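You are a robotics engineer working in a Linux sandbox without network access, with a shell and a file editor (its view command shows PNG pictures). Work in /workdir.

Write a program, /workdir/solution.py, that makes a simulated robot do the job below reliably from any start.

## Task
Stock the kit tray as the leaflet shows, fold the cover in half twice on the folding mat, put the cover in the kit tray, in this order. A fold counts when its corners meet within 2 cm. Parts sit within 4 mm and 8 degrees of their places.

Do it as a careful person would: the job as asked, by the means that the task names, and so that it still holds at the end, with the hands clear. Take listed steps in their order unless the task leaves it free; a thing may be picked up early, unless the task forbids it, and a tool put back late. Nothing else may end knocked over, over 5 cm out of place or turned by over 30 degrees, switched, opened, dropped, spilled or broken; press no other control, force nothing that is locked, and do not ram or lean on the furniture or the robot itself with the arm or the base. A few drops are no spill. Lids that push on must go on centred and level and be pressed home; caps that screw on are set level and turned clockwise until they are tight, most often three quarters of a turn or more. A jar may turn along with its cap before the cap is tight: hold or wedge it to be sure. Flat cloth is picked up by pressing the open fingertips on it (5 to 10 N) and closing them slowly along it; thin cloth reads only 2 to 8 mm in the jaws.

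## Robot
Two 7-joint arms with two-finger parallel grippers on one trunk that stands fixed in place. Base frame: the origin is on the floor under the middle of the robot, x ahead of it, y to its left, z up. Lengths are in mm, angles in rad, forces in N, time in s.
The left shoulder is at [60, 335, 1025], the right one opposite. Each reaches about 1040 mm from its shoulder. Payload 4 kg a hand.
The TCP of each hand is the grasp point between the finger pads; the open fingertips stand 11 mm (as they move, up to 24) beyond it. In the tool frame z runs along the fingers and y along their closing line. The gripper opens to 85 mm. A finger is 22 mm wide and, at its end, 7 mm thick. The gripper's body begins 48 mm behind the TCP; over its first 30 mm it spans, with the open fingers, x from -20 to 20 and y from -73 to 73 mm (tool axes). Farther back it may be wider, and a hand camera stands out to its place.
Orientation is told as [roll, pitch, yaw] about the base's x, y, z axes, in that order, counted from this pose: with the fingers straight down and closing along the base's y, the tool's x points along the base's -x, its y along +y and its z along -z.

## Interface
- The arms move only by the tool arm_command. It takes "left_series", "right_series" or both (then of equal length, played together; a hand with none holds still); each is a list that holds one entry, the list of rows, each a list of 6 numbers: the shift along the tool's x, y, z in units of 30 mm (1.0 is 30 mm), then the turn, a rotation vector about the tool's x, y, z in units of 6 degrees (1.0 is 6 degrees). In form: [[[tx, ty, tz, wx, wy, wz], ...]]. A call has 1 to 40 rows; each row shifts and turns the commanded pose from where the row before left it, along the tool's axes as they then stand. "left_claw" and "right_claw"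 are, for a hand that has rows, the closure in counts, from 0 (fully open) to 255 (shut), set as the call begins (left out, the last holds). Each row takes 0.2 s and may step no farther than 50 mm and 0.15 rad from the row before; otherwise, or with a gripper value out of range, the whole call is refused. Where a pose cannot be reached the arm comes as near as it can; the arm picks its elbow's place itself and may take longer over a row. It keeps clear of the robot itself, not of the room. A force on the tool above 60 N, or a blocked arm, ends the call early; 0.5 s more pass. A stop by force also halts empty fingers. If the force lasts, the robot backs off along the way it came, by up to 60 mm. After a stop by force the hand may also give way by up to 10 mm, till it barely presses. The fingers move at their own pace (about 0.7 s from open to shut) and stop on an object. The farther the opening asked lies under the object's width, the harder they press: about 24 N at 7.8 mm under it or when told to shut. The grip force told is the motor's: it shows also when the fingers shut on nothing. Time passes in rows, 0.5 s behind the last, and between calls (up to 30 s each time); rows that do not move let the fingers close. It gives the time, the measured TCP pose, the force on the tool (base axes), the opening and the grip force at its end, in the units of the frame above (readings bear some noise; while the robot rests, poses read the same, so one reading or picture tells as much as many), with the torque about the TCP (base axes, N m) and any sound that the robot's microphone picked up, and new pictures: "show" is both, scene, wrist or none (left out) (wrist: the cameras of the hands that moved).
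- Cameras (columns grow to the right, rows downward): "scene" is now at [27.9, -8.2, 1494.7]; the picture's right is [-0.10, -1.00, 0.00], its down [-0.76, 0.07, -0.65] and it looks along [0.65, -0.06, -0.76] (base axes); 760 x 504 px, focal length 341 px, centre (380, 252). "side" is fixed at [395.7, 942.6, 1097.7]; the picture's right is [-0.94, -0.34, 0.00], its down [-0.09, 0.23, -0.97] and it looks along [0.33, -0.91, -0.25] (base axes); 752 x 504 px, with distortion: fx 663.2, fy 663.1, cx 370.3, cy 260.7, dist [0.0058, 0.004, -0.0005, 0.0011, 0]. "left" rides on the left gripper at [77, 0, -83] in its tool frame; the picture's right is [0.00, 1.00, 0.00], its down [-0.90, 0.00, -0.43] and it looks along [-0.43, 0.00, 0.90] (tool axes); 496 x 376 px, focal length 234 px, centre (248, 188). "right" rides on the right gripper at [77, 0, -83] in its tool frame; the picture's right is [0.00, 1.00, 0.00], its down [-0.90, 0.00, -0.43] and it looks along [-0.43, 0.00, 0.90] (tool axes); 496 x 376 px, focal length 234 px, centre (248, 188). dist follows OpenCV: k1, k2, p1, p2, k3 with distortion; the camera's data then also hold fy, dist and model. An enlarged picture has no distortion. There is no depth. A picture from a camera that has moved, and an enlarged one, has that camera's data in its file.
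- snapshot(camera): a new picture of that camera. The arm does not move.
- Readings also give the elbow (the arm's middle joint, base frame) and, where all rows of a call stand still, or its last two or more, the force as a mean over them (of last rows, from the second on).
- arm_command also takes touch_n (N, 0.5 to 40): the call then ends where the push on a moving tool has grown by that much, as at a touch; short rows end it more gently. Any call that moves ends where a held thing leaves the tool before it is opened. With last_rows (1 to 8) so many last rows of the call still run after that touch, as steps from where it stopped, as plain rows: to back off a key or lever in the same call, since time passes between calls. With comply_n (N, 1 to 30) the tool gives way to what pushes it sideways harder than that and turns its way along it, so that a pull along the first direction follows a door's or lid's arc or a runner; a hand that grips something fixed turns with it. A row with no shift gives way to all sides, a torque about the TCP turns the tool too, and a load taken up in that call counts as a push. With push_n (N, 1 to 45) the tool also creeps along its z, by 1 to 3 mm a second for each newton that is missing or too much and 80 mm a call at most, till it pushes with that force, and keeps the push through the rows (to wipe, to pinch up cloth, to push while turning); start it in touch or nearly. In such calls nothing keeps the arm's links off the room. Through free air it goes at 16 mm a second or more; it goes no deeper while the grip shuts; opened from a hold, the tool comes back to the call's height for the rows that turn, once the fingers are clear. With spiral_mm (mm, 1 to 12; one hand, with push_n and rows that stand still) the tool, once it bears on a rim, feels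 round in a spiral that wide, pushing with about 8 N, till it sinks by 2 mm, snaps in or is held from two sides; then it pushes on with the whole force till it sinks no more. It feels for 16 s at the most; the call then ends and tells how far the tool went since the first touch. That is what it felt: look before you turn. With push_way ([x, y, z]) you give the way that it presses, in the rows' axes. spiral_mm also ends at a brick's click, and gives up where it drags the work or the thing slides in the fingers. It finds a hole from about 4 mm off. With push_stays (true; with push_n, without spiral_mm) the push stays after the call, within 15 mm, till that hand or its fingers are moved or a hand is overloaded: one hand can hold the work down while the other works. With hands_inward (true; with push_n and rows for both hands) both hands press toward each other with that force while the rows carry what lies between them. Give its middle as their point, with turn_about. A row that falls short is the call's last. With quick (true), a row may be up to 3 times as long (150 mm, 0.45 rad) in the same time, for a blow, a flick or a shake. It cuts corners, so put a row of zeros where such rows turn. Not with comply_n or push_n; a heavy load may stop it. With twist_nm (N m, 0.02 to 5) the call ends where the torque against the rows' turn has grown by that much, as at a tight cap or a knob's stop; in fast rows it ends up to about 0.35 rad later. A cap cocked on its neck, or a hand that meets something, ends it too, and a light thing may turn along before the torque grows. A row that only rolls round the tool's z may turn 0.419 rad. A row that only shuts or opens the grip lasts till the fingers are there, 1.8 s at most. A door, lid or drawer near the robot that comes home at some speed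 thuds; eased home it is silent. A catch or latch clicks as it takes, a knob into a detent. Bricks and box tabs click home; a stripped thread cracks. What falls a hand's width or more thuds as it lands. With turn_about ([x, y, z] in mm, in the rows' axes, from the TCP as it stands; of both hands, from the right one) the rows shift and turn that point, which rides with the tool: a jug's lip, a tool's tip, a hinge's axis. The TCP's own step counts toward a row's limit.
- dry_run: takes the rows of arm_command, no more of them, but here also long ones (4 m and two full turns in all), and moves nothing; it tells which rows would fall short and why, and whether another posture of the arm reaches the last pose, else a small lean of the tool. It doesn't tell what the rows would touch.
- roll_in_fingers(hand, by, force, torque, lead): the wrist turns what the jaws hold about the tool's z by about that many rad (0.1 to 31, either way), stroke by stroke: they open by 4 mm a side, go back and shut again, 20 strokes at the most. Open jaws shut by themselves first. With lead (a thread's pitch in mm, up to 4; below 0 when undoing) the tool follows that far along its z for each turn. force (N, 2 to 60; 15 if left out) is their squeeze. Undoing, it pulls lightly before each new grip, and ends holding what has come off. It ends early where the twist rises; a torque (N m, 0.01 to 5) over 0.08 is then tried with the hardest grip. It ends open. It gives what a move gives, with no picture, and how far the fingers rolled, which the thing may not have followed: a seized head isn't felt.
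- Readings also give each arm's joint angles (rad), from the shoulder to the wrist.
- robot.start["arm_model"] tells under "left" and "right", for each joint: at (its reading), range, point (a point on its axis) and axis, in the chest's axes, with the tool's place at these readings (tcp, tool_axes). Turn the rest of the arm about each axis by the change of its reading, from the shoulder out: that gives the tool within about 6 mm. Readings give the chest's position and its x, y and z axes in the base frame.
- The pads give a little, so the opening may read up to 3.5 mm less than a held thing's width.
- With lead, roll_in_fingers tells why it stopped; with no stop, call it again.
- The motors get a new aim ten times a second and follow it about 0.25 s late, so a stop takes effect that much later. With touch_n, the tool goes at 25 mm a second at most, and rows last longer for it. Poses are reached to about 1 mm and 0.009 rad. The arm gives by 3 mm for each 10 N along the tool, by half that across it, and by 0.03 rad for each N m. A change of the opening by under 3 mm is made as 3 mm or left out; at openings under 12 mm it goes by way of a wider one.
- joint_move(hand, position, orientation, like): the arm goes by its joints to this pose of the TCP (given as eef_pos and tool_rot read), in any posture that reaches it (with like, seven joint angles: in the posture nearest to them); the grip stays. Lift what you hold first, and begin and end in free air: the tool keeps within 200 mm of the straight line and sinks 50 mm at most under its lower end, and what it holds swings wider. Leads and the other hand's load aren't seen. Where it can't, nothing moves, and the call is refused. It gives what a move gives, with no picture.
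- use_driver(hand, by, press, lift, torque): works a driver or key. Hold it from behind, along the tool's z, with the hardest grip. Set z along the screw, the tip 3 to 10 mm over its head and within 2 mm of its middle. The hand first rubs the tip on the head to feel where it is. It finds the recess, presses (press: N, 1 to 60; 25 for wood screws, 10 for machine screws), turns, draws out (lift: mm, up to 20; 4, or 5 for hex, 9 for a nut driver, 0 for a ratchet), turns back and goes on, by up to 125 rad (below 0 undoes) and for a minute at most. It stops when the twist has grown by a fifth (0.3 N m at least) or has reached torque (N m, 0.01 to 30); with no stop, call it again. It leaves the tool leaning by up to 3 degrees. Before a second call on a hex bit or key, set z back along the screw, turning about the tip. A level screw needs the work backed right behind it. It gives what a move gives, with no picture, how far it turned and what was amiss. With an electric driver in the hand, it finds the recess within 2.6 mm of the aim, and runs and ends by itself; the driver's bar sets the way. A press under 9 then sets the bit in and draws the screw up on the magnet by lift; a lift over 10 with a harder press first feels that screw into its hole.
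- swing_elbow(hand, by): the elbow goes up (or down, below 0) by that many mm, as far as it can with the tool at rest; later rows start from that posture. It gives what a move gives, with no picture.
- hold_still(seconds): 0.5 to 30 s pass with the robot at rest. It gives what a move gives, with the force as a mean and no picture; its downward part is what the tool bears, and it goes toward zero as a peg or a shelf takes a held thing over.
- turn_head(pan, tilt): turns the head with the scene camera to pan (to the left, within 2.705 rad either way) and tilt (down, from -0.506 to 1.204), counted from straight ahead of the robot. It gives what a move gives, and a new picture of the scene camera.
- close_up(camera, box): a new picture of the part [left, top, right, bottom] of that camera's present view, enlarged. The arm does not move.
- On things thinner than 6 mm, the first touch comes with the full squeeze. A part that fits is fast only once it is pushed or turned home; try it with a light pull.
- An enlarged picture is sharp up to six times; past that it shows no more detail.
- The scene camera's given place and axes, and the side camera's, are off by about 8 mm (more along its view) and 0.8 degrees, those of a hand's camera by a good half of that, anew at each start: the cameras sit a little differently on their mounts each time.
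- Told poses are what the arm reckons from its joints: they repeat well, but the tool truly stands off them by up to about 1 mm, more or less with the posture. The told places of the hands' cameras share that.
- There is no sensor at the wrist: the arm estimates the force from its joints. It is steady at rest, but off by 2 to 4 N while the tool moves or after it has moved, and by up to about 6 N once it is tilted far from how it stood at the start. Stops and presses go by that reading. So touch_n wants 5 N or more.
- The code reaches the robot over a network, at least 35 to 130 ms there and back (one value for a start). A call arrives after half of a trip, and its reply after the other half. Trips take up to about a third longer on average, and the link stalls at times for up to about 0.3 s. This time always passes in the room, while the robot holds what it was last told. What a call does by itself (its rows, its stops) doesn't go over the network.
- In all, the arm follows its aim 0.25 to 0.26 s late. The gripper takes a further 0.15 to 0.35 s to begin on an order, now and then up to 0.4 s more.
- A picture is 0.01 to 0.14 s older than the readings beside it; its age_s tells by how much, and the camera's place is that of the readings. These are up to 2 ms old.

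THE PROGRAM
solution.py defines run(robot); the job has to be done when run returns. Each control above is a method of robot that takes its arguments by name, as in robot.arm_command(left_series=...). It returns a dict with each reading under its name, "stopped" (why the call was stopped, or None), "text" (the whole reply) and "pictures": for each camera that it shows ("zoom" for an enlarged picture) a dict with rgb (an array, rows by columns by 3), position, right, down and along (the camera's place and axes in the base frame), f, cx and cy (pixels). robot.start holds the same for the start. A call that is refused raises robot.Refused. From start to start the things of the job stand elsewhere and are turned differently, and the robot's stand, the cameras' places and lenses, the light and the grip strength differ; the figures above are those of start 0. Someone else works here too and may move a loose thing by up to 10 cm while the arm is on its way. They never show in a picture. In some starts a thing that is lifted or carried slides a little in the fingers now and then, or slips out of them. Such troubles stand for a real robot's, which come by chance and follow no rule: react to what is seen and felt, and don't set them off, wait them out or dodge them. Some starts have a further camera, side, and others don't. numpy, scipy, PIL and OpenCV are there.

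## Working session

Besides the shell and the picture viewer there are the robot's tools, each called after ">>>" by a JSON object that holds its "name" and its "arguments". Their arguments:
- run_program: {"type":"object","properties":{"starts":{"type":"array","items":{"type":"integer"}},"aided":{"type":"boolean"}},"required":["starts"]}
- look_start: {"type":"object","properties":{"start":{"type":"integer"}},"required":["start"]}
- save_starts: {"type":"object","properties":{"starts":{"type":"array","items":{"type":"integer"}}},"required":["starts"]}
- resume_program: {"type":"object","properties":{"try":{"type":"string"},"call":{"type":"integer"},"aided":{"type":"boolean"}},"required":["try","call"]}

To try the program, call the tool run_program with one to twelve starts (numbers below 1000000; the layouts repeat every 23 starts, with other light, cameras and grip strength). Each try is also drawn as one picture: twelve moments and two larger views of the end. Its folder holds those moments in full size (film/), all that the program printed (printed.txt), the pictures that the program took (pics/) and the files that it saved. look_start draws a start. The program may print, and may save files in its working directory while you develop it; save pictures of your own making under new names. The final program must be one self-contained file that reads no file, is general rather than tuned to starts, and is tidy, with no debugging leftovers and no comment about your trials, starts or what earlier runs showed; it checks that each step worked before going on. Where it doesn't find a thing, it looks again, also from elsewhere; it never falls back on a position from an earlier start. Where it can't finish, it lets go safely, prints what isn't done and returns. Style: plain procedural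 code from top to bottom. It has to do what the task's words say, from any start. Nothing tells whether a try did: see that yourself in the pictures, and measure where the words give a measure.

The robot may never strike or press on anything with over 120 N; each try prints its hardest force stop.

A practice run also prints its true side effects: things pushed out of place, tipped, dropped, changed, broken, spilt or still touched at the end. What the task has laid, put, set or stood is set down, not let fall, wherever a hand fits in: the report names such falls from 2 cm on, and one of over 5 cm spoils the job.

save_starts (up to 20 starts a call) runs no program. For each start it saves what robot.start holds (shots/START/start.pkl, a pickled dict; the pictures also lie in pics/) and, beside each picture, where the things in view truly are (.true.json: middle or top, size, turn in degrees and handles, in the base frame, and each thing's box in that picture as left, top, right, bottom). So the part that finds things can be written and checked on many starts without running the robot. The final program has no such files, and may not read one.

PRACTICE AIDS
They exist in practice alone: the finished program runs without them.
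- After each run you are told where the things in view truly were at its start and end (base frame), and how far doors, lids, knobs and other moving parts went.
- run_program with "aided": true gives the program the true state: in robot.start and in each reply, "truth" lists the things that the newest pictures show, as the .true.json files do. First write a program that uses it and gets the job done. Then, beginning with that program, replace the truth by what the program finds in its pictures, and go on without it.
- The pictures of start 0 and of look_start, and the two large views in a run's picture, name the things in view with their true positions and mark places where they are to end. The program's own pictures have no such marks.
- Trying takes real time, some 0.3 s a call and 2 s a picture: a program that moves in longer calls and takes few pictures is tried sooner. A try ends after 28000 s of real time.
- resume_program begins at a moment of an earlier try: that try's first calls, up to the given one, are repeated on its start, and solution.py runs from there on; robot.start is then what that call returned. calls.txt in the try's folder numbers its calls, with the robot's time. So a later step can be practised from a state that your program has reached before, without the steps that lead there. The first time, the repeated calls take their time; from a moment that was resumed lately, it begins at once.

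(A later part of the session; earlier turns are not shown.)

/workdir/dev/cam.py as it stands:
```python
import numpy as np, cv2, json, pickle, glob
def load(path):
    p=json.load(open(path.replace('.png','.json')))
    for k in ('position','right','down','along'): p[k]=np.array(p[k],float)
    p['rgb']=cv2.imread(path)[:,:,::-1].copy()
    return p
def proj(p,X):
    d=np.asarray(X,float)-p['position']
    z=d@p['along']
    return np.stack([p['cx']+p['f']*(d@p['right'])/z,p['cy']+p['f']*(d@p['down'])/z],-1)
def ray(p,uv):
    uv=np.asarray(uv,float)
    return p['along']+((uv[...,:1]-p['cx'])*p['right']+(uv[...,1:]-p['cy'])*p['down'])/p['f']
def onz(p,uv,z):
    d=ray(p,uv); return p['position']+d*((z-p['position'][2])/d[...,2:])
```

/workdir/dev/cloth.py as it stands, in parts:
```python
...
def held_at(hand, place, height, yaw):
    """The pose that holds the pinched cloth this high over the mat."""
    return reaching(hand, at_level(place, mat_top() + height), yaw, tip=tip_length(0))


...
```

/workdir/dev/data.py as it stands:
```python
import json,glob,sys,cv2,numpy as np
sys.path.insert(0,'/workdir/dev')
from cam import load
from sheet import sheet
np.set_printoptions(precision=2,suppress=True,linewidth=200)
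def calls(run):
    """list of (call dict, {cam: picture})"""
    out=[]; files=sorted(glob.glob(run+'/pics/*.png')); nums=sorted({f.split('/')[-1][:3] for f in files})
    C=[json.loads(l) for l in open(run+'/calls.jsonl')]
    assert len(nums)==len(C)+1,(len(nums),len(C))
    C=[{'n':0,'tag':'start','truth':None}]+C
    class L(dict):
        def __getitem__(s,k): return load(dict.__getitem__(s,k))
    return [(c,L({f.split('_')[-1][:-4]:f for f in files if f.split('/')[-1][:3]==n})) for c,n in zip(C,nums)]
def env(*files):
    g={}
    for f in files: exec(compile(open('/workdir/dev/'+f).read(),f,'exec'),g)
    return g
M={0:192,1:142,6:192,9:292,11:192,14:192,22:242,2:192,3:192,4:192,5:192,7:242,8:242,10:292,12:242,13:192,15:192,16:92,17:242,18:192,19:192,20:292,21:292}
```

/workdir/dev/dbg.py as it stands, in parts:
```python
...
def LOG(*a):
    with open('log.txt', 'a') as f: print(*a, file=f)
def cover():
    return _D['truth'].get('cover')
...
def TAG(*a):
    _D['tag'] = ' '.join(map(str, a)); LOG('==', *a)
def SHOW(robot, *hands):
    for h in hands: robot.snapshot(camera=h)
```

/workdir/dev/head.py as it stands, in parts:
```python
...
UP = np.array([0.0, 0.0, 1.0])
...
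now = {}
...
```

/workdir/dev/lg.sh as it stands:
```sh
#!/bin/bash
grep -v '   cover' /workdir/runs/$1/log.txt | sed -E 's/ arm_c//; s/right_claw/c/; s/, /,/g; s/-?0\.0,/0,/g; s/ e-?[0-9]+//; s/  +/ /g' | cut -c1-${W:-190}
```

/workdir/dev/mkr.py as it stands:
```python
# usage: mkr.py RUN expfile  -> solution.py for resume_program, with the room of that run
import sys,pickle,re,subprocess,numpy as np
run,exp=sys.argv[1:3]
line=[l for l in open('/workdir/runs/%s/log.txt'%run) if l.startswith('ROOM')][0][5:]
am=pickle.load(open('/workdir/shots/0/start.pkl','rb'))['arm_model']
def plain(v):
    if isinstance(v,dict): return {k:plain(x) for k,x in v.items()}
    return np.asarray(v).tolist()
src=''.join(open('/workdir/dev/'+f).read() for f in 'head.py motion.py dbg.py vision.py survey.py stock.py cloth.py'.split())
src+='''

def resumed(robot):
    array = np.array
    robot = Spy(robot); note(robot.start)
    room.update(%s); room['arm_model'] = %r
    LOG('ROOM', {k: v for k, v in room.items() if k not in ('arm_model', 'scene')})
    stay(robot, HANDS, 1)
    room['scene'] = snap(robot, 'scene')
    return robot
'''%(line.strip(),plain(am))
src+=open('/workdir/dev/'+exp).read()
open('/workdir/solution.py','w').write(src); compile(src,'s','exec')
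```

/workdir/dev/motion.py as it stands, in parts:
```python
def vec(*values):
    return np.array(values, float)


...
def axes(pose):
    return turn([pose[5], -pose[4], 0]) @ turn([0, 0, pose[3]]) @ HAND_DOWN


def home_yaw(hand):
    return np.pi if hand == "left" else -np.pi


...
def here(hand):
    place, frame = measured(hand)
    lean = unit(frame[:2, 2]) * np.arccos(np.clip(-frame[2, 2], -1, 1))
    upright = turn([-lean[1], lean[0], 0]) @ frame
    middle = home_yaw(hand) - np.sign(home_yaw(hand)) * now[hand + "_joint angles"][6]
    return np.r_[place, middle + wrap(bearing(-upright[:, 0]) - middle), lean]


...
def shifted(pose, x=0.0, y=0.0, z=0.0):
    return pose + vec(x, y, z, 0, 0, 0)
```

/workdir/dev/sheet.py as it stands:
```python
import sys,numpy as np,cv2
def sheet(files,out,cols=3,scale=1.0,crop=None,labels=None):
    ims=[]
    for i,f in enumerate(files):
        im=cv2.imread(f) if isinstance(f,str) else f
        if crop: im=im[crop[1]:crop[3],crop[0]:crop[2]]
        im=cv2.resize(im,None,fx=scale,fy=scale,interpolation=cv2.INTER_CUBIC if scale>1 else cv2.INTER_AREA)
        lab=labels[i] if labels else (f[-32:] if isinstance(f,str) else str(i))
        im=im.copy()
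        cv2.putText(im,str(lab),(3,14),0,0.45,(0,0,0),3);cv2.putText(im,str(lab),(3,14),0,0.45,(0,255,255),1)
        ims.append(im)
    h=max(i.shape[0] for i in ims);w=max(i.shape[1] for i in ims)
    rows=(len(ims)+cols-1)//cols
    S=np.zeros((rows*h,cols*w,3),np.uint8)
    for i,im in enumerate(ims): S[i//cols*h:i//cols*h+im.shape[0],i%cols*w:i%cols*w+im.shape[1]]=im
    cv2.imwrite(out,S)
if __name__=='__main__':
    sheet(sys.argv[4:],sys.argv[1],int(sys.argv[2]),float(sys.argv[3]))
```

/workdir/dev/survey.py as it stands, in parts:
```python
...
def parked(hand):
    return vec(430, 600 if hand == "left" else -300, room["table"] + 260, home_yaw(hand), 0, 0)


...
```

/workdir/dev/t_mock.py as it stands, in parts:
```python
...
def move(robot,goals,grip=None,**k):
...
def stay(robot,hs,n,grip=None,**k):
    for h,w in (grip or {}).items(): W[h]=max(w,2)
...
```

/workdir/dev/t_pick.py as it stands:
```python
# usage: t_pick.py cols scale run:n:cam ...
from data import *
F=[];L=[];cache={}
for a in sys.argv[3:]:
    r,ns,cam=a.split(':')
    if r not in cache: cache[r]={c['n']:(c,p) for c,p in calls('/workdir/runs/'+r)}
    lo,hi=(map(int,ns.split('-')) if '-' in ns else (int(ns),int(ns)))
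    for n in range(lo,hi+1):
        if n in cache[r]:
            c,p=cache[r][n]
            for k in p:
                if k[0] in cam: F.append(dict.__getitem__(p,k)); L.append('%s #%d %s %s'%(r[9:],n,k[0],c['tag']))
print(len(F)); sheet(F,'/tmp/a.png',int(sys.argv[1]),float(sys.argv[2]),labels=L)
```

>>> {"name": "resume_program", "arguments": {"try": "011_start7", "call": 102, "aided": true}}

```text
start 7: the program ran to its end; ended at 246 s after 69 calls; force stops 0; side effects: none; picture: runs/012_start7/film.png
truly, at the start (base frame, mm): thread spool middle [624.0, -535.0, 773.0], turned 140.0 degrees; webbing coil middle [547.0, -82.0, 752.0], turned 168.0 degrees; piping reel middle [730.0, -52.0, 752.0], turned 36.0 degrees; webbing coil middle [549.0, -569.0, 752.0], turned 12.0 degrees; piping reel middle [559.0, -190.0, 752.0], turned 18.0 degrees; tack box middle [526.0, -433.0, 762.0], turned -82.0 degrees; cover middle [698.0, 254.0, 765.0], its own corners [[785.0, 289.0, 743.0], [751.0, 159.0, 743.0], [726.0, 219.0, 788.0], [634.0, 323.0, 743.0]], 21% lying open; kit tray top [818.0, -298.0, 744.0], turned -90.0 degrees
truly, at the end (base frame, mm): thread spool middle [624.0, -535.0, 773.0], turned 140.0 degrees; webbing coil middle [547.0, -82.0, 752.0], turned 168.0 degrees; piping reel middle [730.0, -52.0, 752.0], turned 36.0 degrees; webbing coil middle [549.0, -569.0, 752.0], turned 12.0 degrees; piping reel middle [559.0, -190.0, 752.0], turned 18.0 degrees; tack box middle [526.0, -433.0, 762.0], turned -82.0 degrees; cover middle [773.0, 204.0, 748.0], its own corners [[829.0, 2.0, 743.0], [835.0, 407.0, 749.0], [812.0, 396.0, 745.0], [850.0, 18.0, 757.0]], 45% lying open; folding mat top [718.0, 242.0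, 742.0], turned -90.0 degrees; kit tray top [818.0, -298.0, 744.0], turned -90.0 degrees; kit tray middle [778.0, -298.0, 765.0], turned -90.0 degrees
```

```bash
cd /workdir; ls runs/012_start7/pics | head -5; ls runs/012_start7/pics | wc -l; wc -l runs/012_start7/calls.jsonl; sed -E 's/ arm_c//; s/, /,/g; s/-?0\.0,/0,/g; s/ e-?[0-9]+//; s/  +/ /g; s/(left|right)_claw/c/' runs/012_start7/log.txt | grep -v close | cut -c1-130 | tail -n +2
```

```text
126_zoom.json
126_zoom.png
128_scene.json
128_scene.png
129_zoom.json
46
22 runs/012_start7/calls.jsonl
#1 163.3 1 |l [430.8,601.2,999.9] r[0,0,-3.14] F[0.9,0.8,2.8] w35.9 |r [430.7,-300.2,1001.2] r[0,0,-3.14] F[-1.6,2.2,0.2] w35.5 e-
 cover [[858,4,748],[854,417,755],[849,413,749],[853,23,759]] 0.5 759.0
[[683.52 -0.17]
 [856.29 1.94]
 [866.53 416.04]
 [682.59 415.08]]
== trial left 50 20 0.08 8 5 1.0
#4 168.1 15 c=105 |l [827.2,397.3,773.9] r[0.08,0.18,-3.14] F[-0.7,0.4,1.7] w50.0
#5 170.1 7 push_n=9.7 |l [827.7,398.6,766.8] r[0.07,0.18,-3.14] F[-3.0,0.7,8.9] w50.4
#7 171.2 2 c=135 push_n=9.7 |l [828.4,399.4,767.9] r[0.06,0.19,-3.14] F[-3.1,3.0,8.9] w41.2
 cover [[858,4,748],[854,417,756],[849,415,750],[853,23,759]] 0.5 759.0
#8 172.2 2 c=165 push_n=9.7 |l [829.0,393.6,768.7] r[0.06,0.19,-3.14] F[-1.5,4.6,9.2] w30.8
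 cover [[858,4,748],[855,414,754],[848,409,747],[853,23,759]] 0.5 760.0
#10 173.7 2 c=195 push_n=9.7 |l [829.5,389.5,769.2] r[0.06,0.19,-3.13] F[-1.8,5.2,8.3] w19.2
 cover [[858,4,748],[858,409,749],[849,399,749],[853,23,759]] 0.49 764.0
#11 175.2 2 c=225 push_n=9.7 |l [830.1,381.7,769.0] r[0.07,0.19,-3.13] F[-0.6,2.2,11.4] w10.1
 cover [[858,4,748],[859,394,746],[850,385,751],[853,23,759]] 0.49 766.0
#12 176.2 2 c=255 push_n=9.7 |l [830,376.0,769.3] r[0.08,0.19,-3.13] F[0.1,2.8,8.9] w4.8
 cover [[858,4,748],[858,385,749],[851,377,752],[853,23,759]] 0.48 766.0
#13 177.2 2 push_n=9.7 |l [830.5,376.0,769.4] r[0.08,0.2,-3.13] F[0.8,3.3,9.7] w3.6
 cover [[858,4,748],[857,385,747],[851,377,752],[853,23,759]] 0.48 766.0
#15 179.2 6 |l [828.7,363.1,830.0] r[0.08,0.18,-3.14] F[-0.3,-1.3,2.2] w3.2
 cover [[858,4,748],[855,372,806],[849,364,812],[853,23,759]] 0.46 827.0
LIFTED 3.2
 [[858.0,4.0,748.0],[855.0,372.0,806.0],[849.0,364.0,812.0],[853.0,23.0,759.0]]
#17 180.7 4 |l [831.0,381.0,778.7] r[0.08,0.2,-3.13] F[1.1,-0.4,4.3] w3.2
 cover [[858,4,748],[858,390,756],[852,382,762],[853,23,759]] 0.47 776.0
#18 182.3 3 c=165 |l [830.4,380.5,777.5] r[0.07,0.2,-3.13] F[0.6,1.3,2.4] w30.4
 cover [[858,4,748],[858,408,748],[850,395,756],[853,23,759]] 0.48 771.0
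#19 183.5 3 |l [830.3,376.7,859.8] r[0.07,0.2,-3.13] F[0.7,-0.1,0.8] w30.4
 cover [[858,4,748],[858,408,748],[850,402,747],[853,23,759]] 0.48 770.0
== trial left 60 25 0.0 8 1 0
#21 185.4 6 c=75 |l [747.2,389.4,768.8] r[0.01,0,3.14] F[0,-0.5,2.0] w60.4
 cover [[858,4,748],[858,408,749],[850,402,747],[853,23,759]] 0.48 768.0
#22 187.3 7 push_n=10.0 |l [747.6,388.8,762.2] r[0.02,0,3.14] F[-2.8,-1.4,9.3] w60.8
 cover [[858,4,748],[858,409,749],[849,403,747],[853,23,759]] 0.48 771.0
#24 191.3 4 c=255 push_n=10.0 |l [748.9,385.8,768.4] r[0.01,0,3.14] F[0.2,-3.8,10.0] w8.4
 cover [[853,6,748],[856,416,746],[854,412,749],[847,26,758]] 0.47 773.0
#25 192.3 2 push_n=10.0 |l [748.9,385.8,768.4] r[0.01,0,3.14] F[0.3,-4.0,9.9] w8.4
#27 194.2 6 |l [747.0,379.1,832.5] r[0.01,0,3.14] F[-0.7,-1.4,1.5] w7.6
 cover [[853,6,747],[816,413,743],[796,402,760],[848,28,758]] 0.44 837.0
LIFTED 7.6
 cover [[853,6,747],[816,413,743],[796,403,761],[848,28,758]] 0.44 837.0
 [[853.0,6.0,747.0],[816.0,413.0,743.0],[796.0,403.0,761.0],[848.0,28.0,758.0]]
#29 195.8 4 |l [748.6,391.0,776.4] r[0.01,0,-3.14] F[0.2,-0.7,1.7] w7.6
 cover [[852,7,747],[819,414,749],[794,404,743],[847,29,758]] 0.46 784.0
#30 197.4 3 c=165 |l [748.6,391.0,776.3] r[0.01,0,-3.14] F[0.2,-0.6,2.0] w29.6
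#31 198.7 3 |l [748.7,385.7,859.0] r[0.01,0.01,3.14] F[-0.5,-0.2,3.7] w29.6
 cover [[852,7,747],[820,414,749],[797,400,745],[847,29,758]] 0.47 780.0
#33 202.1 10 |l [432.3,599.2,1001.3] r[0,-0.01,3.14] F[0.5,0.3,1.8] w29.6
== trial right 50 20 0.0 12 5 1.0
#34 206.1 16 c=105 |r [814.9,20.2,772.6] r[0,0.44,3.14] F[-1.7,1.2,0.6] w49.6
#35 208.0 7 push_n=12.6 |r [815.1,22.8,765.9] r[0,0.45,3.14] F[-5.4,1.6,12.4] w50.7
 cover [[852,7,747],[820,414,749],[797,400,745],[848,29,758]] 0.47 780.0
#37 209.6 2 c=135 push_n=12.6 |r [815.9,27.1,767.1] r[-0.01,0.45,3.14] F[-5.8,1.1,13.2] w40.5
 cover [[853,7,746],[820,414,749],[797,400,745],[851,28,757]] 0.47 780.0
#38 210.6 2 c=165 push_n=12.6 |r [816.0,32.9,768.2] r[-0.01,0.45,3.14] F[-4.7,0.2,13.9] w29.3
 cover [[848,11,743],[820,414,749],[797,400,745],[851,32,763]] 0.47 780.0
#40 212.2 2 c=195 push_n=12.6 |r [816.1,37.7,768.5] r[0,0.45,3.14] F[-4.2,-0.8,13.9] w20.3
 cover [[846,16,744],[820,414,750],[797,400,745],[852,37,766]] 0.47 780.0
#41 213.7 2 c=225 push_n=12.6 |r [816.3,41.8,768.7] r[-0.01,0.45,3.13] F[-5.0,-0.6,12.5] w11.2
 cover [[847,25,745],[820,414,750],[797,400,745],[852,42,768]] 0.46 780.0
#42 214.7 2 c=255 push_n=12.6 |r [817.3,43.7,769.2] r[0,0.46,3.14] F[-5.0,-3.4,13.7] w3.2
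 cover [[845,30,743],[820,414,750],[797,400,745],[856,56,764]] 0.45 780.0
#43 215.6 2 push_n=12.6 |r [817.3,43.7,769.2] r[0,0.46,3.14] F[-4.4,-3.3,12.5] w3.2
#45 217.9 6 |r [814.3,55.1,826.4] r[0,0.45,3.14] F[-0.6,1.0,0.9] w3.2
 cover [[845,45,799],[820,414,750],[797,400,745],[850,69,820]] 0.43 830.0
LIFTED 3.2
 cover [[845,45,798],[820,414,750],[797,400,745],[850,69,819]] 0.43 830.0
 [[845.0,45.0,798.0],[820,414.0,750.0],[797.0,400,745.0],[850,69.0,819.0]]
#47 220.2 4 |r [817.4,39.6,776.2] r[0,0.45,3.13] F[-2.7,2.1,0.0] w3.2
 cover [[848,28,749],[821,414,748],[799,398,745],[855,52,770]] 0.45 780.0
#48 221.9 3 c=165 |r [817.4,39.7,777.4] r[0,0.45,3.13] F[-2.5,1.7,0.2] w30.0
 cover [[847,15,743],[821,414,748],[799,398,745],[858,37,766]] 0.46 779.0
#49 223.3 3 |r [816.8,44.0,859.5] r[0.01,0.46,3.14] F[-1.5,2.9,1.2] w30.0
 cover [[847,15,743],[821,414,748],[799,398,745],[858,32,764]] 0.46 779.0
== trial right 50 45 0.0 20 5 0
#51 225.0 5 c=105 |r [738.4,45.6,772.2] r[0,0.24,3.14] F[-2.3,2.1,0.7] w50.0
 cover [[847,15,743],[821,414,748],[799,398,745],[858,32,765]] 0.46 779.0
#52 227.0 7 push_n=20.7 |r [738.8,46.9,766.0] r[0,0.24,3.14] F[-7.5,-2.1,20.3] w52.1
 cover [[847,15,743],[821,414,748],[799,398,745],[858,32,764]] 0.45 779.0
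#54 228.4 2 c=135 push_n=20.7 |r [740,48.6,767.7] r[-0.01,0.25,3.14] F[-6.8,-1.4,21.8] w41.6
 cover [[847,15,743],[821,414,748],[799,398,745],[858,32,765]] 0.45 779.0
#55 229.8 2 c=165 push_n=20.7 |r [740.4,51.2,768.8] r[-0.02,0.25,3.14] F[-6.4,-0.2,21.1] w30.8
 cover [[847,15,743],[820,414,749],[799,399,745],[857,32,765]] 0.45 778.0
#57 231.5 2 c=195 push_n=20.7 |r [740.6,53.7,769.5] r[-0.03,0.25,-3.14] F[-5.6,3.0,20.6] w20.3
 cover [[847,15,743],[820,414,749],[799,399,745],[856,30,766]] 0.45 778.0
#58 232.9 2 c=225 push_n=20.7 |r [741.2,54.6,769.8] r[-0.03,0.26,3.14] F[-5.3,4.6,21.0] w13.1
 cover [[848,15,743],[821,414,749],[800,399,745],[853,30,767]] 0.44 776.0
#59 234.5 2 c=255 push_n=20.7 |r [741.3,55.6,770.2] r[-0.03,0.26,3.14] F[-4.0,6.9,20.9] w4.4
 cover [[849,13,743],[823,413,749],[801,399,745],[850,26,766]] 0.44 774.0
#60 235.5 2 push_n=20.7 |r [741.3,55.6,770.2] r[-0.03,0.26,3.14] F[-3.9,6.9,20.8] w4.4
#62 237.5 6 |r [738.3,57.5,816.4] r[0,0.24,3.14] F[-2.0,1.4,1.3] w4.0
 cover [[806,6,743],[835,407,749],[812,396,745],[823,16,757]] 0.43 812.0
LIFTED 4.0
 [[806.0,6.0,743.0],[835.0,407.0,749.0],[812.0,396.0,745.0],[823.0,16.0,757.0]]
#64 238.8 3 |r [742.2,50.5,779.2] r[-0.03,0.26,3.13] F[-1.3,0.2,-0.1] w4.0
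 cover [[827,1,743],[835,407,749],[812,396,745],[845,16,756]] 0.44 776.0
#65 240.3 3 c=165 |r [741.9,50.7,778.2] r[-0.03,0.26,3.13] F[-1.0,0.1,-0.9] w30.0
 cover [[829,2,743],[835,407,749],[812,396,745],[850,18,757]] 0.44 774.0
#66 241.7 3 |r [740.8,56.3,860.5] r[-0.03,0.26,3.14] F[-0.6,2.3,1.1] w30.0
#68 245.7 12 c=147 right_claw=147 |l [428.5,600.9,1001.2] r[0,0,-3.14] F[0.1,0.9,2.5] w35.5 |r [429.8,-298.8,1001.9] r[0,0,-3.14] 
```

```bash
cd /workdir/dev; python - <<'E'
import re
s=open('data.py').read()
s=s.replace("    assert len(nums)==len(C)+1,(len(nums),len(C))\n    C=[{'n':0,'tag':'start','truth':None}]+C\n","    if len(nums)==len(C)+1: C=[{'n':0,'tag':'start','truth':None}]+C\n    assert len(nums)==len(C),(len(nums),len(C))\n")
open('data.py','w').write(s)
s=open('t_pick.py').read()
s=s.replace("print(len(F)); sheet(F,","F=[cv2.imread(f) for f in F]; F=[cv2.resize(f,(500,int(500*f.shape[0]/f.shape[1])),interpolation=cv2.INTER_AREA) for f in F]\nprint(len(F)); sheet(F,")
open('t_pick.py','w').write(s)
E
python t_pick.py 5 0.8 012_start7:4-70:lrz
```

```text
20
```

View /tmp/a.png

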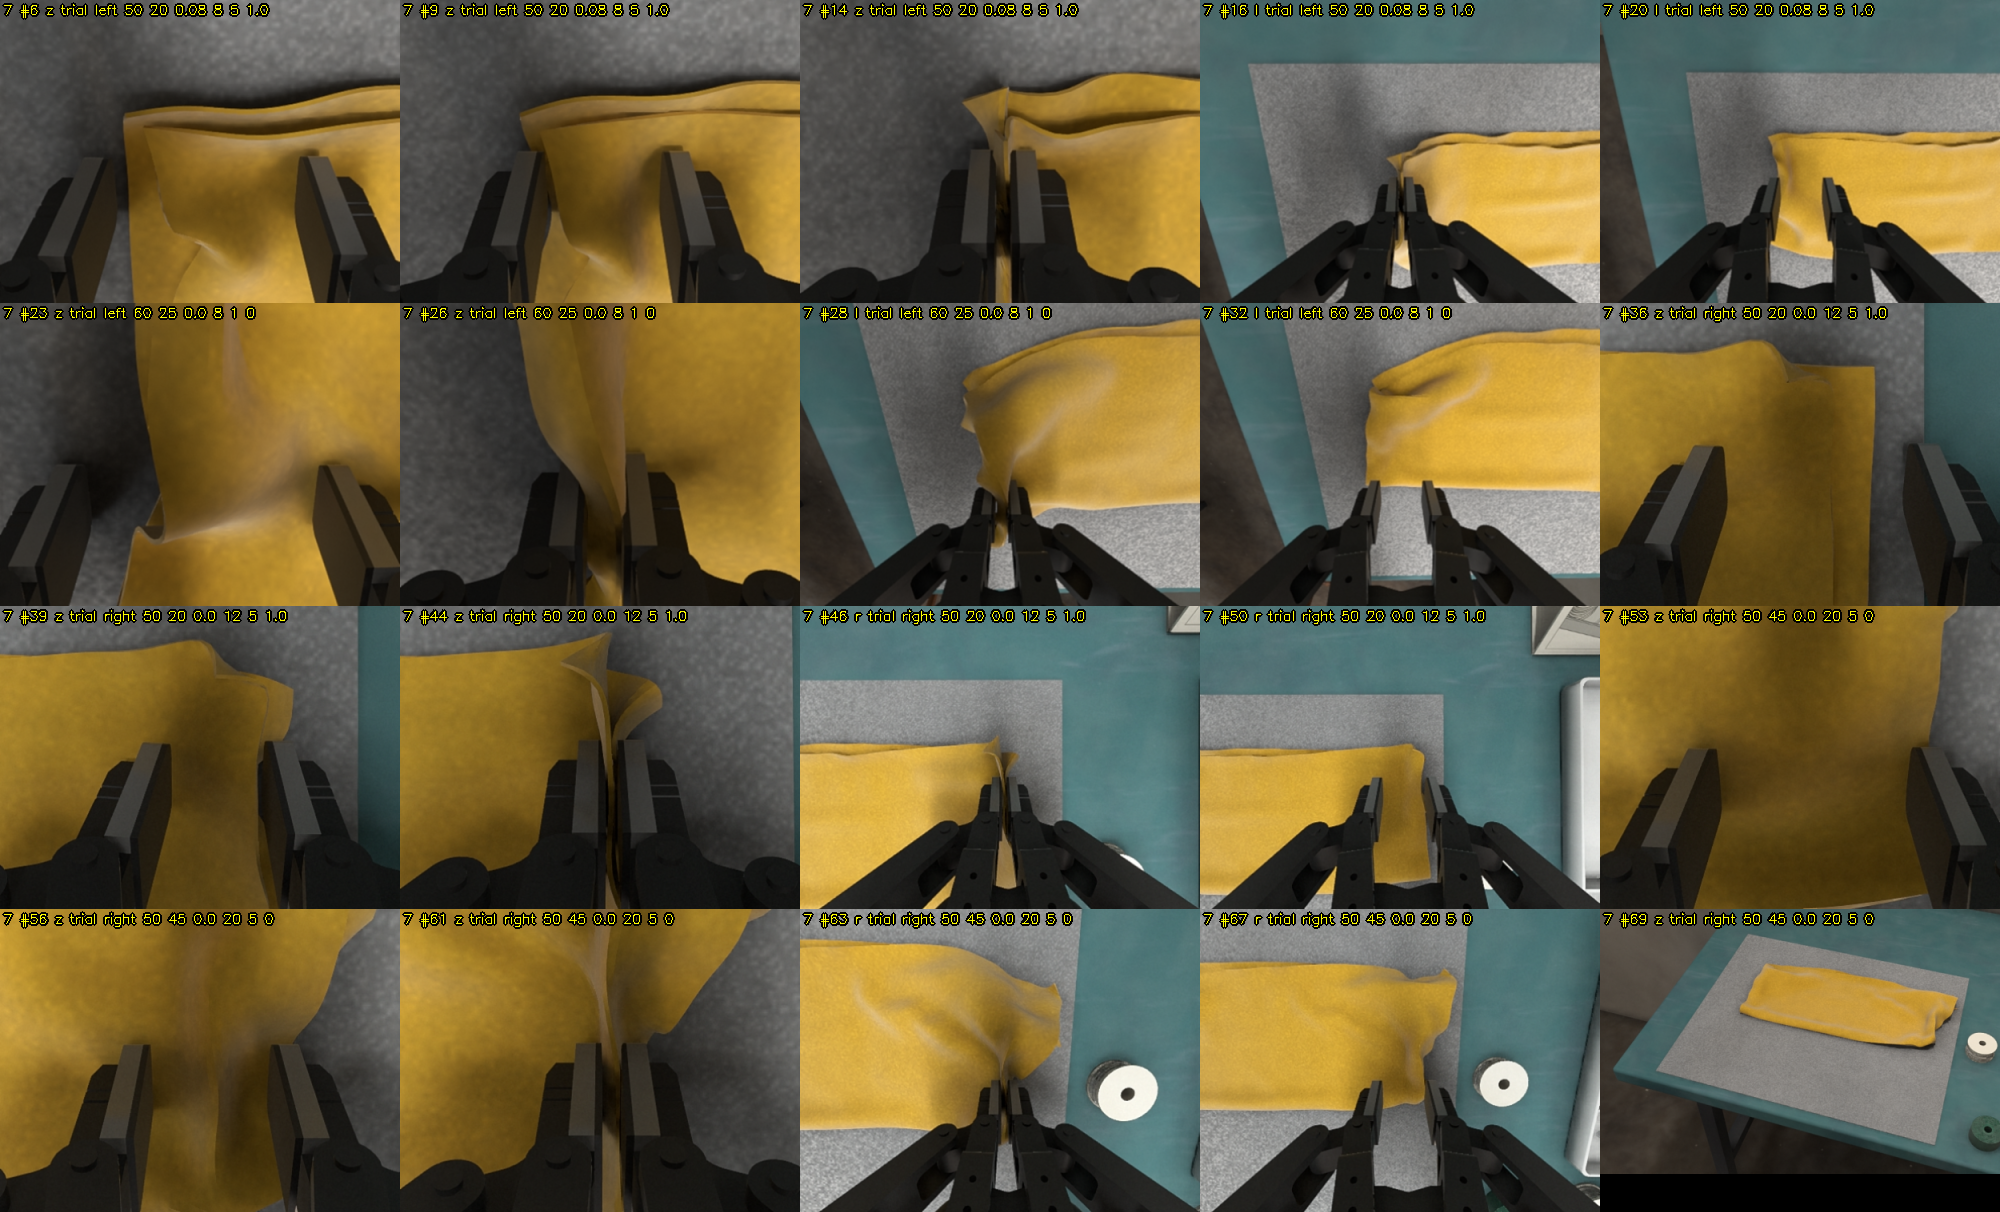

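```bash
cd /workdir/dev
python - <<'E'
from data import *
F=[];L=[]
for r in (1,6,7,21):
    C=calls('/workdir/runs/011_start%d'%r)
    S=[(c,p) for c,p in C if c['tag']=='fold 1']
    for c,p in S:
        for k in p:
            if k=='right':
                im=cv2.imread(dict.__getitem__(p,k))[120:300,130:370]
                F.append(im); L.append('%d #%d'%(r,c['n']))
    print(len(F))
sheet(F,'/tmp/a.png',5,1.7,labels=L)
E
sed -n '/== fold 1/,/== fold 2/p' ../runs/011_start6/log.txt | sed -E 's/ arm_c//; s/, /,/g; s/-?0\.0,/0,/g; s/ e-?[0-9]+//g; s/  +/ /g; s/(left|right)_claw/c/g; s/ F\[[^]]*\]//g' | cut -c1-150
```

```text
5
10
15
20
== fold 1
#98 167.8 14 c=147 c=147 |l [529.2,362.3,855.5] r[0,0,-1.61] w36.0 |r [514.1,-25.2,855.8] r[0,0,-1.59] w35.6
edge left [520.55 377.16] [523.55 376.16]
#100 169.2 3 |l [531.7,362.3,772.8] r[0,0,-1.62] w36.0
#101 171.2 7 push_n=8.5 |l [534.5,362.0,765.5] r[0.01,0,-1.62] w36.8
#102 173.2 4 push_n=8.5 c=255 |l [535.5,362.0,767.3] r[0.02,0,-1.62] w2.4
 cover [[863,373,750],[862,-42,743],[505,-34,743],[536,374,745]] 0.97 754.0
edge right [503.62 -39.12] [506.62 -32.12]
#105 174.6 3 |r [515.7,-18.3,772.2] r[0,0,-1.58] w35.6
#106 176.7 7 push_n=7.4 |r [517.4,-17.7,765.4] r[0.01,0,-1.58] w36.0
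#107 178.9 4 push_n=7.4 c=255 |r [519.9,-17.4,766.8] r[0.01,0,-1.59] w2.4
 cover [[863,372,750],[850,-44,743],[521,-34,743],[536,374,745]] 0.96 756.0
#109 183.5 18 |l [803.4,350.8,789.7] r[0.08,0,-1.62] w2.0 |r [784.4,-25.1,789.6] r[0.2,0.09,-1.58] w2.4
 cover [[861,371,750],[849,-45,743],[790,-40,765],[805,363,767]] 0.54 781.0
 cover [[861,371,750],[849,-45,743],[790,-40,765],[805,363,768]] 0.54 781.0
#112 185.2 3 |l [825.6,349.1,778.1] r[0.16,0.01,-1.62] w2.0 |r [807.2,-24.8,780.5] r[0.28,0.12,-1.57] w2.4
 cover [[861,371,750],[850,-44,743],[815,-39,756],[829,362,756]] 0.51 772.0
laid [array([829.58,349.24,753.96]),array([813.97,-21.91,757.17])]
#113 186.8 3 c=183 c=183 |l [825.5,349.2,778.6] r[0.16,0.01,-1.62] w24.0 |r [807.3,-24.7,780.7] r[0.28,0.12,-1.57] w24.4
 cover [[861,371,750],[850,-44,743],[806,-40,749],[817,368,748]] 0.51 758.0
#116 188.6 4 |l [859.3,347.0,778.4] r[0.26,0.02,-1.62] w24.0 |r [841.7,-27.7,780.4] r[0.37,0.14,-1.56] w24.4
 cover [[861,371,750],[850,-44,743],[828,-38,755],[838,363,761]] 0.51 761.0
 cover [[861,371,750],[850,-44,743],[828,-38,755],[837,363,761]] 0.51 761.0
#119 190.6 2 |l [857.8,347.9,857.0] r[0.3,0.02,-1.61] w24.0 |r [840.6,-28.2,854.4] r[0.39,0.15,-1.55] w24.4
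 cover [[861,371,750],[850,-44,743],[842,-36,761],[843,364,761]] 0.51 761.0
#120 195.1 15 c=147 c=147 |l [431.5,599.9,1002.8] r[0,0,3.14] w36.0 |r [429.1,-297.6,1001.4] r[0,0,3.14] w36.4
#121 close camera=scene box=[252,184,470,331]
quad [[673,-40],[844,-47],[869,367],[688,374]] [171.09 415.72 180.83 415.08] ragged 13.7
== fold 2
```

View /tmp/a.png

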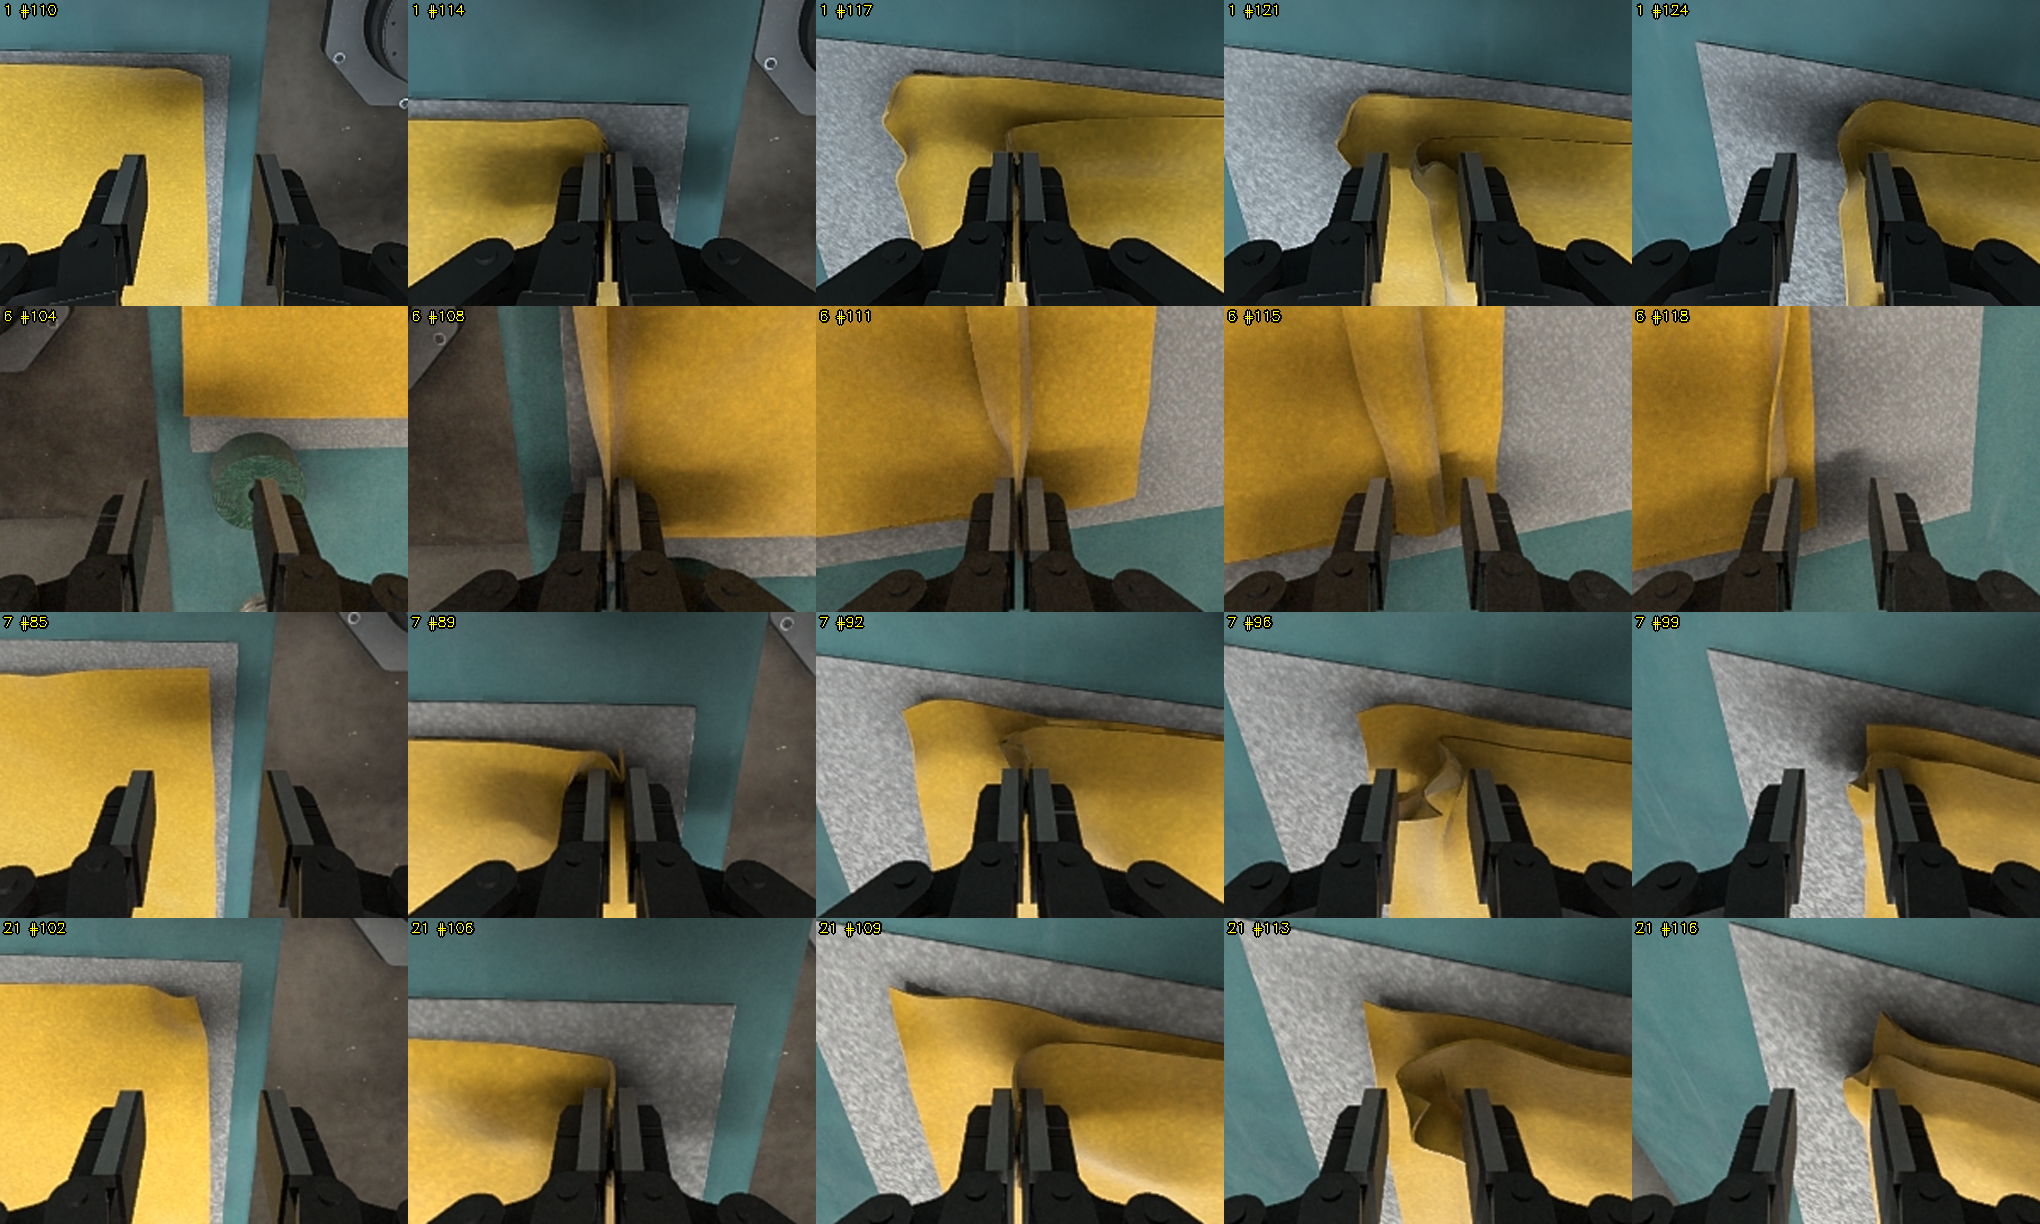

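```bash
cd /workdir; cat > dev/x2.py <<'E'

STROKE = 36
def jaws_view(robot, hand):
    robot.close_up(camera=hand, box=[168, 130, 328, 270])
def C(robot, hand, tag):
    SHOW(robot, hand); LOG(tag, cover()['own_corners'])
def look(robot, hand, p):
    move(robot, {hand: held_at(hand, p - vec(45, 0), 45, home_yaw(hand))}, rest=2); jaws_view(robot, hand); LOG('LOOK', cover()['own_corners'])

def run(robot):
    robot = resumed(robot)
    own = np.array(cover()['own_corners'], float)
    for hand, k in (('right', 3), ('left', 1)):
        p = own[k][:2]; yaw = home_yaw(hand)
        if hand == 'left': p = p - vec(0, 8)
        else: p = p + vec(0, 4)
        move(robot, {hand: held_at(hand, p, 120, yaw)}, grip={hand: 0})
        look(robot, hand, p)
        TAG('press', hand)
        move(robot, {hand: [held_at(hand, p - vec(25, 0), 14, yaw), held_at(hand, p - vec(8, 0), 9, yaw)]}, step=10)
        press = dict(push_n=float(5 + np.clip(now[hand + "_force"][2], -2, 4)), push_way=(axes(here(hand)).T @ -UP).tolist())
        stay(robot, [hand], 7, **press); jaws_view(robot, hand)
        move(robot, {hand: shifted(here(hand), z=30)}, step=10)
        look(robot, hand, p)
        TAG('long press', hand)
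        move(robot, {hand: [held_at(hand, p - vec(8, 0), 20, yaw), held_at(hand, p - vec(8, 0), 9, yaw)]}, step=10)
        press['push_n'] += 12
        stay(robot, [hand], 25, **press); jaws_view(robot, hand)
        move(robot, {hand: shifted(here(hand), z=30)}, step=10)
        look(robot, hand, p)
        robot.hold_still(seconds=5); jaws_view(robot, hand); LOG('WAIT', cover()['own_corners'])
        TAG('slide', hand)
        move(robot, {hand: [held_at(hand, p - vec(30, 0), 20, yaw), held_at(hand, p - vec(30, 0), 9, yaw)]}, step=10)
        press['push_n'] -= 13
        stay(robot, [hand], 7, **press)
        side = -1 if hand == 'right' else 1
        move(robot, {hand: shifted(here(hand), x=5, y=side * 10)}, step=3, **press); jaws_view(robot, hand)
        move(robot, {hand: shifted(here(hand), z=30)}, step=10)
        look(robot, hand, p)
        move(robot, {hand: parked(hand)})
E
python dev/mkr.py 011_start7 x2.py
```

```text
(no output)
```

>>> {"name": "resume_program", "arguments": {"try": "011_start7", "call": 102, "aided": true}}

```text
start 7: the program ran to its end; ended at 244 s after 52 calls; force stops 0; side effects: none; picture: runs/013_start7/film.png
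truly, at the start (base frame, mm): thread spool middle [624.0, -535.0, 773.0], turned 140.0 degrees; webbing coil middle [547.0, -82.0, 752.0], turned 168.0 degrees; piping reel middle [730.0, -52.0, 752.0], turned 36.0 degrees; webbing coil middle [549.0, -569.0, 752.0], turned 12.0 degrees; piping reel middle [559.0, -190.0, 752.0], turned 18.0 degrees; tack box middle [526.0, -433.0, 762.0], turned -82.0 degrees; cover middle [698.0, 254.0, 765.0], its own corners [[785.0, 289.0, 743.0], [751.0, 159.0, 743.0], [726.0, 219.0, 788.0], [634.0, 323.0, 743.0]], 21% lying open; kit tray top [818.0, -298.0, 744.0], turned -90.0 degrees
truly, at the end (base frame, mm): thread spool middle [624.0, -535.0, 773.0], turned 140.0 degrees; webbing coil middle [547.0, -82.0, 752.0], turned 168.0 degrees; piping reel middle [730.0, -52.0, 752.0], turned 36.0 degrees; webbing coil middle [549.0, -569.0, 752.0], turned 12.0 degrees; piping reel middle [559.0, -190.0, 752.0], turned 18.0 degrees; tack box middle [526.0, -433.0, 762.0], turned -82.0 degrees; cover middle [776.0, 214.0, 745.0], its own corners [[859.0, 7.0, 745.0], [859.0, 420.0, 753.0], [855.0, 417.0, 752.0], [857.0, 23.0, 758.0]], 50% lying open; folding mat top [718.0, 242.0, 742.0], turned -90.0 degrees; kit tray top [818.0, -298.0, 744.0], turned -90.0 degrees; kit tray middle [778.0, -298.0, 765.0], turned -90.0 degrees
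```

```bash
cd /workdir; cat > dev/sl.sh <<'E'
#!/bin/bash
sed -E 's/ arm_c//; s/, /,/g; s/-?0\.0,/0,/g; s/\.0([],])/\1/g; s/ e-?[0-9]+//g; s/  +/ /g; s/(left|right)_claw/c/g' /workdir/runs/$1/log.txt | grep -v -e close -e ^ROOM | cut -c1-${W:-130}
E
chmod +x dev/sl.sh; dev/sl.sh 013_start7 | grep -E '^(==|LOOK|WAIT|#.*push)' ; cd dev; python t_pick.py 4 0.9 013_start7:3-70:z
```

```text
LOOK [[858,4,748],[854,417,755],[849,413,749],[853,23,759]]
== press right
#7 172.9 7 push_n=6.3 |r [834.9,22.7,770.6] r[-0.2,0.42,3.1] F[-2.9,0.9,6.3] w0.0
LOOK [[858,4,747],[854,417,755],[849,413,749],[854,23,759]]
== long press right
#13 184.1 25 push_n=18.3 |r [838.1,24.3,770] r[-0.22,0.43,3.1] F[-8.3,-1.8,18.1] w0.0
LOOK [[860,4,745],[854,417,755],[849,413,749],[857,22,757]]
WAIT [[860,4,745],[854,417,755],[849,413,749],[857,22,757]]
== slide right
#21 196.3 7 push_n=5.3 |r [814.8,22.4,770.1] r[-0.18,0.34,3.11] F[-1.7,2.1,5.5] w0.0
#22 197.7 4 push_n=5.3 |r [819.1,16,770.3] r[-0.18,0.34,3.11] F[-1.7,5.1,6.5] w0.0
LOOK [[860,4,746],[854,417,755],[849,413,749],[858,20,758]]
LOOK [[860,4,746],[854,417,755],[849,413,749],[858,20,758]]
== press left
#32 213.9 7 push_n=6.3 |l [841.1,408,770.5] r[-0.01,0.22,3.14] F[-2.8,-0.3,5.8] w0.0
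LOOK [[860,4,746],[856,417,754],[851,413,749],[858,20,758]]
== long press left
#38 224.3 25 push_n=18.3 |l [842.5,408.9,770.3] r[-0.02,0.22,3.14] F[-5.5,0.3,18.5] w0.0
LOOK [[860,4,746],[856,417,754],[851,413,749],[858,20,758]]
WAIT [[860,4,746],[856,417,754],[851,413,749],[858,20,758]]
== slide left
#46 236.5 7 push_n=5.3 |l [820.1,408,769.5] r[-0.02,0.16,3.14] F[0.9,0.9,3.2] w0.0
#47 237.9 4 push_n=5.3 |l [824.6,415.9,769.3] r[-0.01,0.16,3.14] F[-0.3,-3.5,6.3] w0.0
LOOK [[859,7,745],[859,420,753],[855,417,752],[857,23,758]]
16
```

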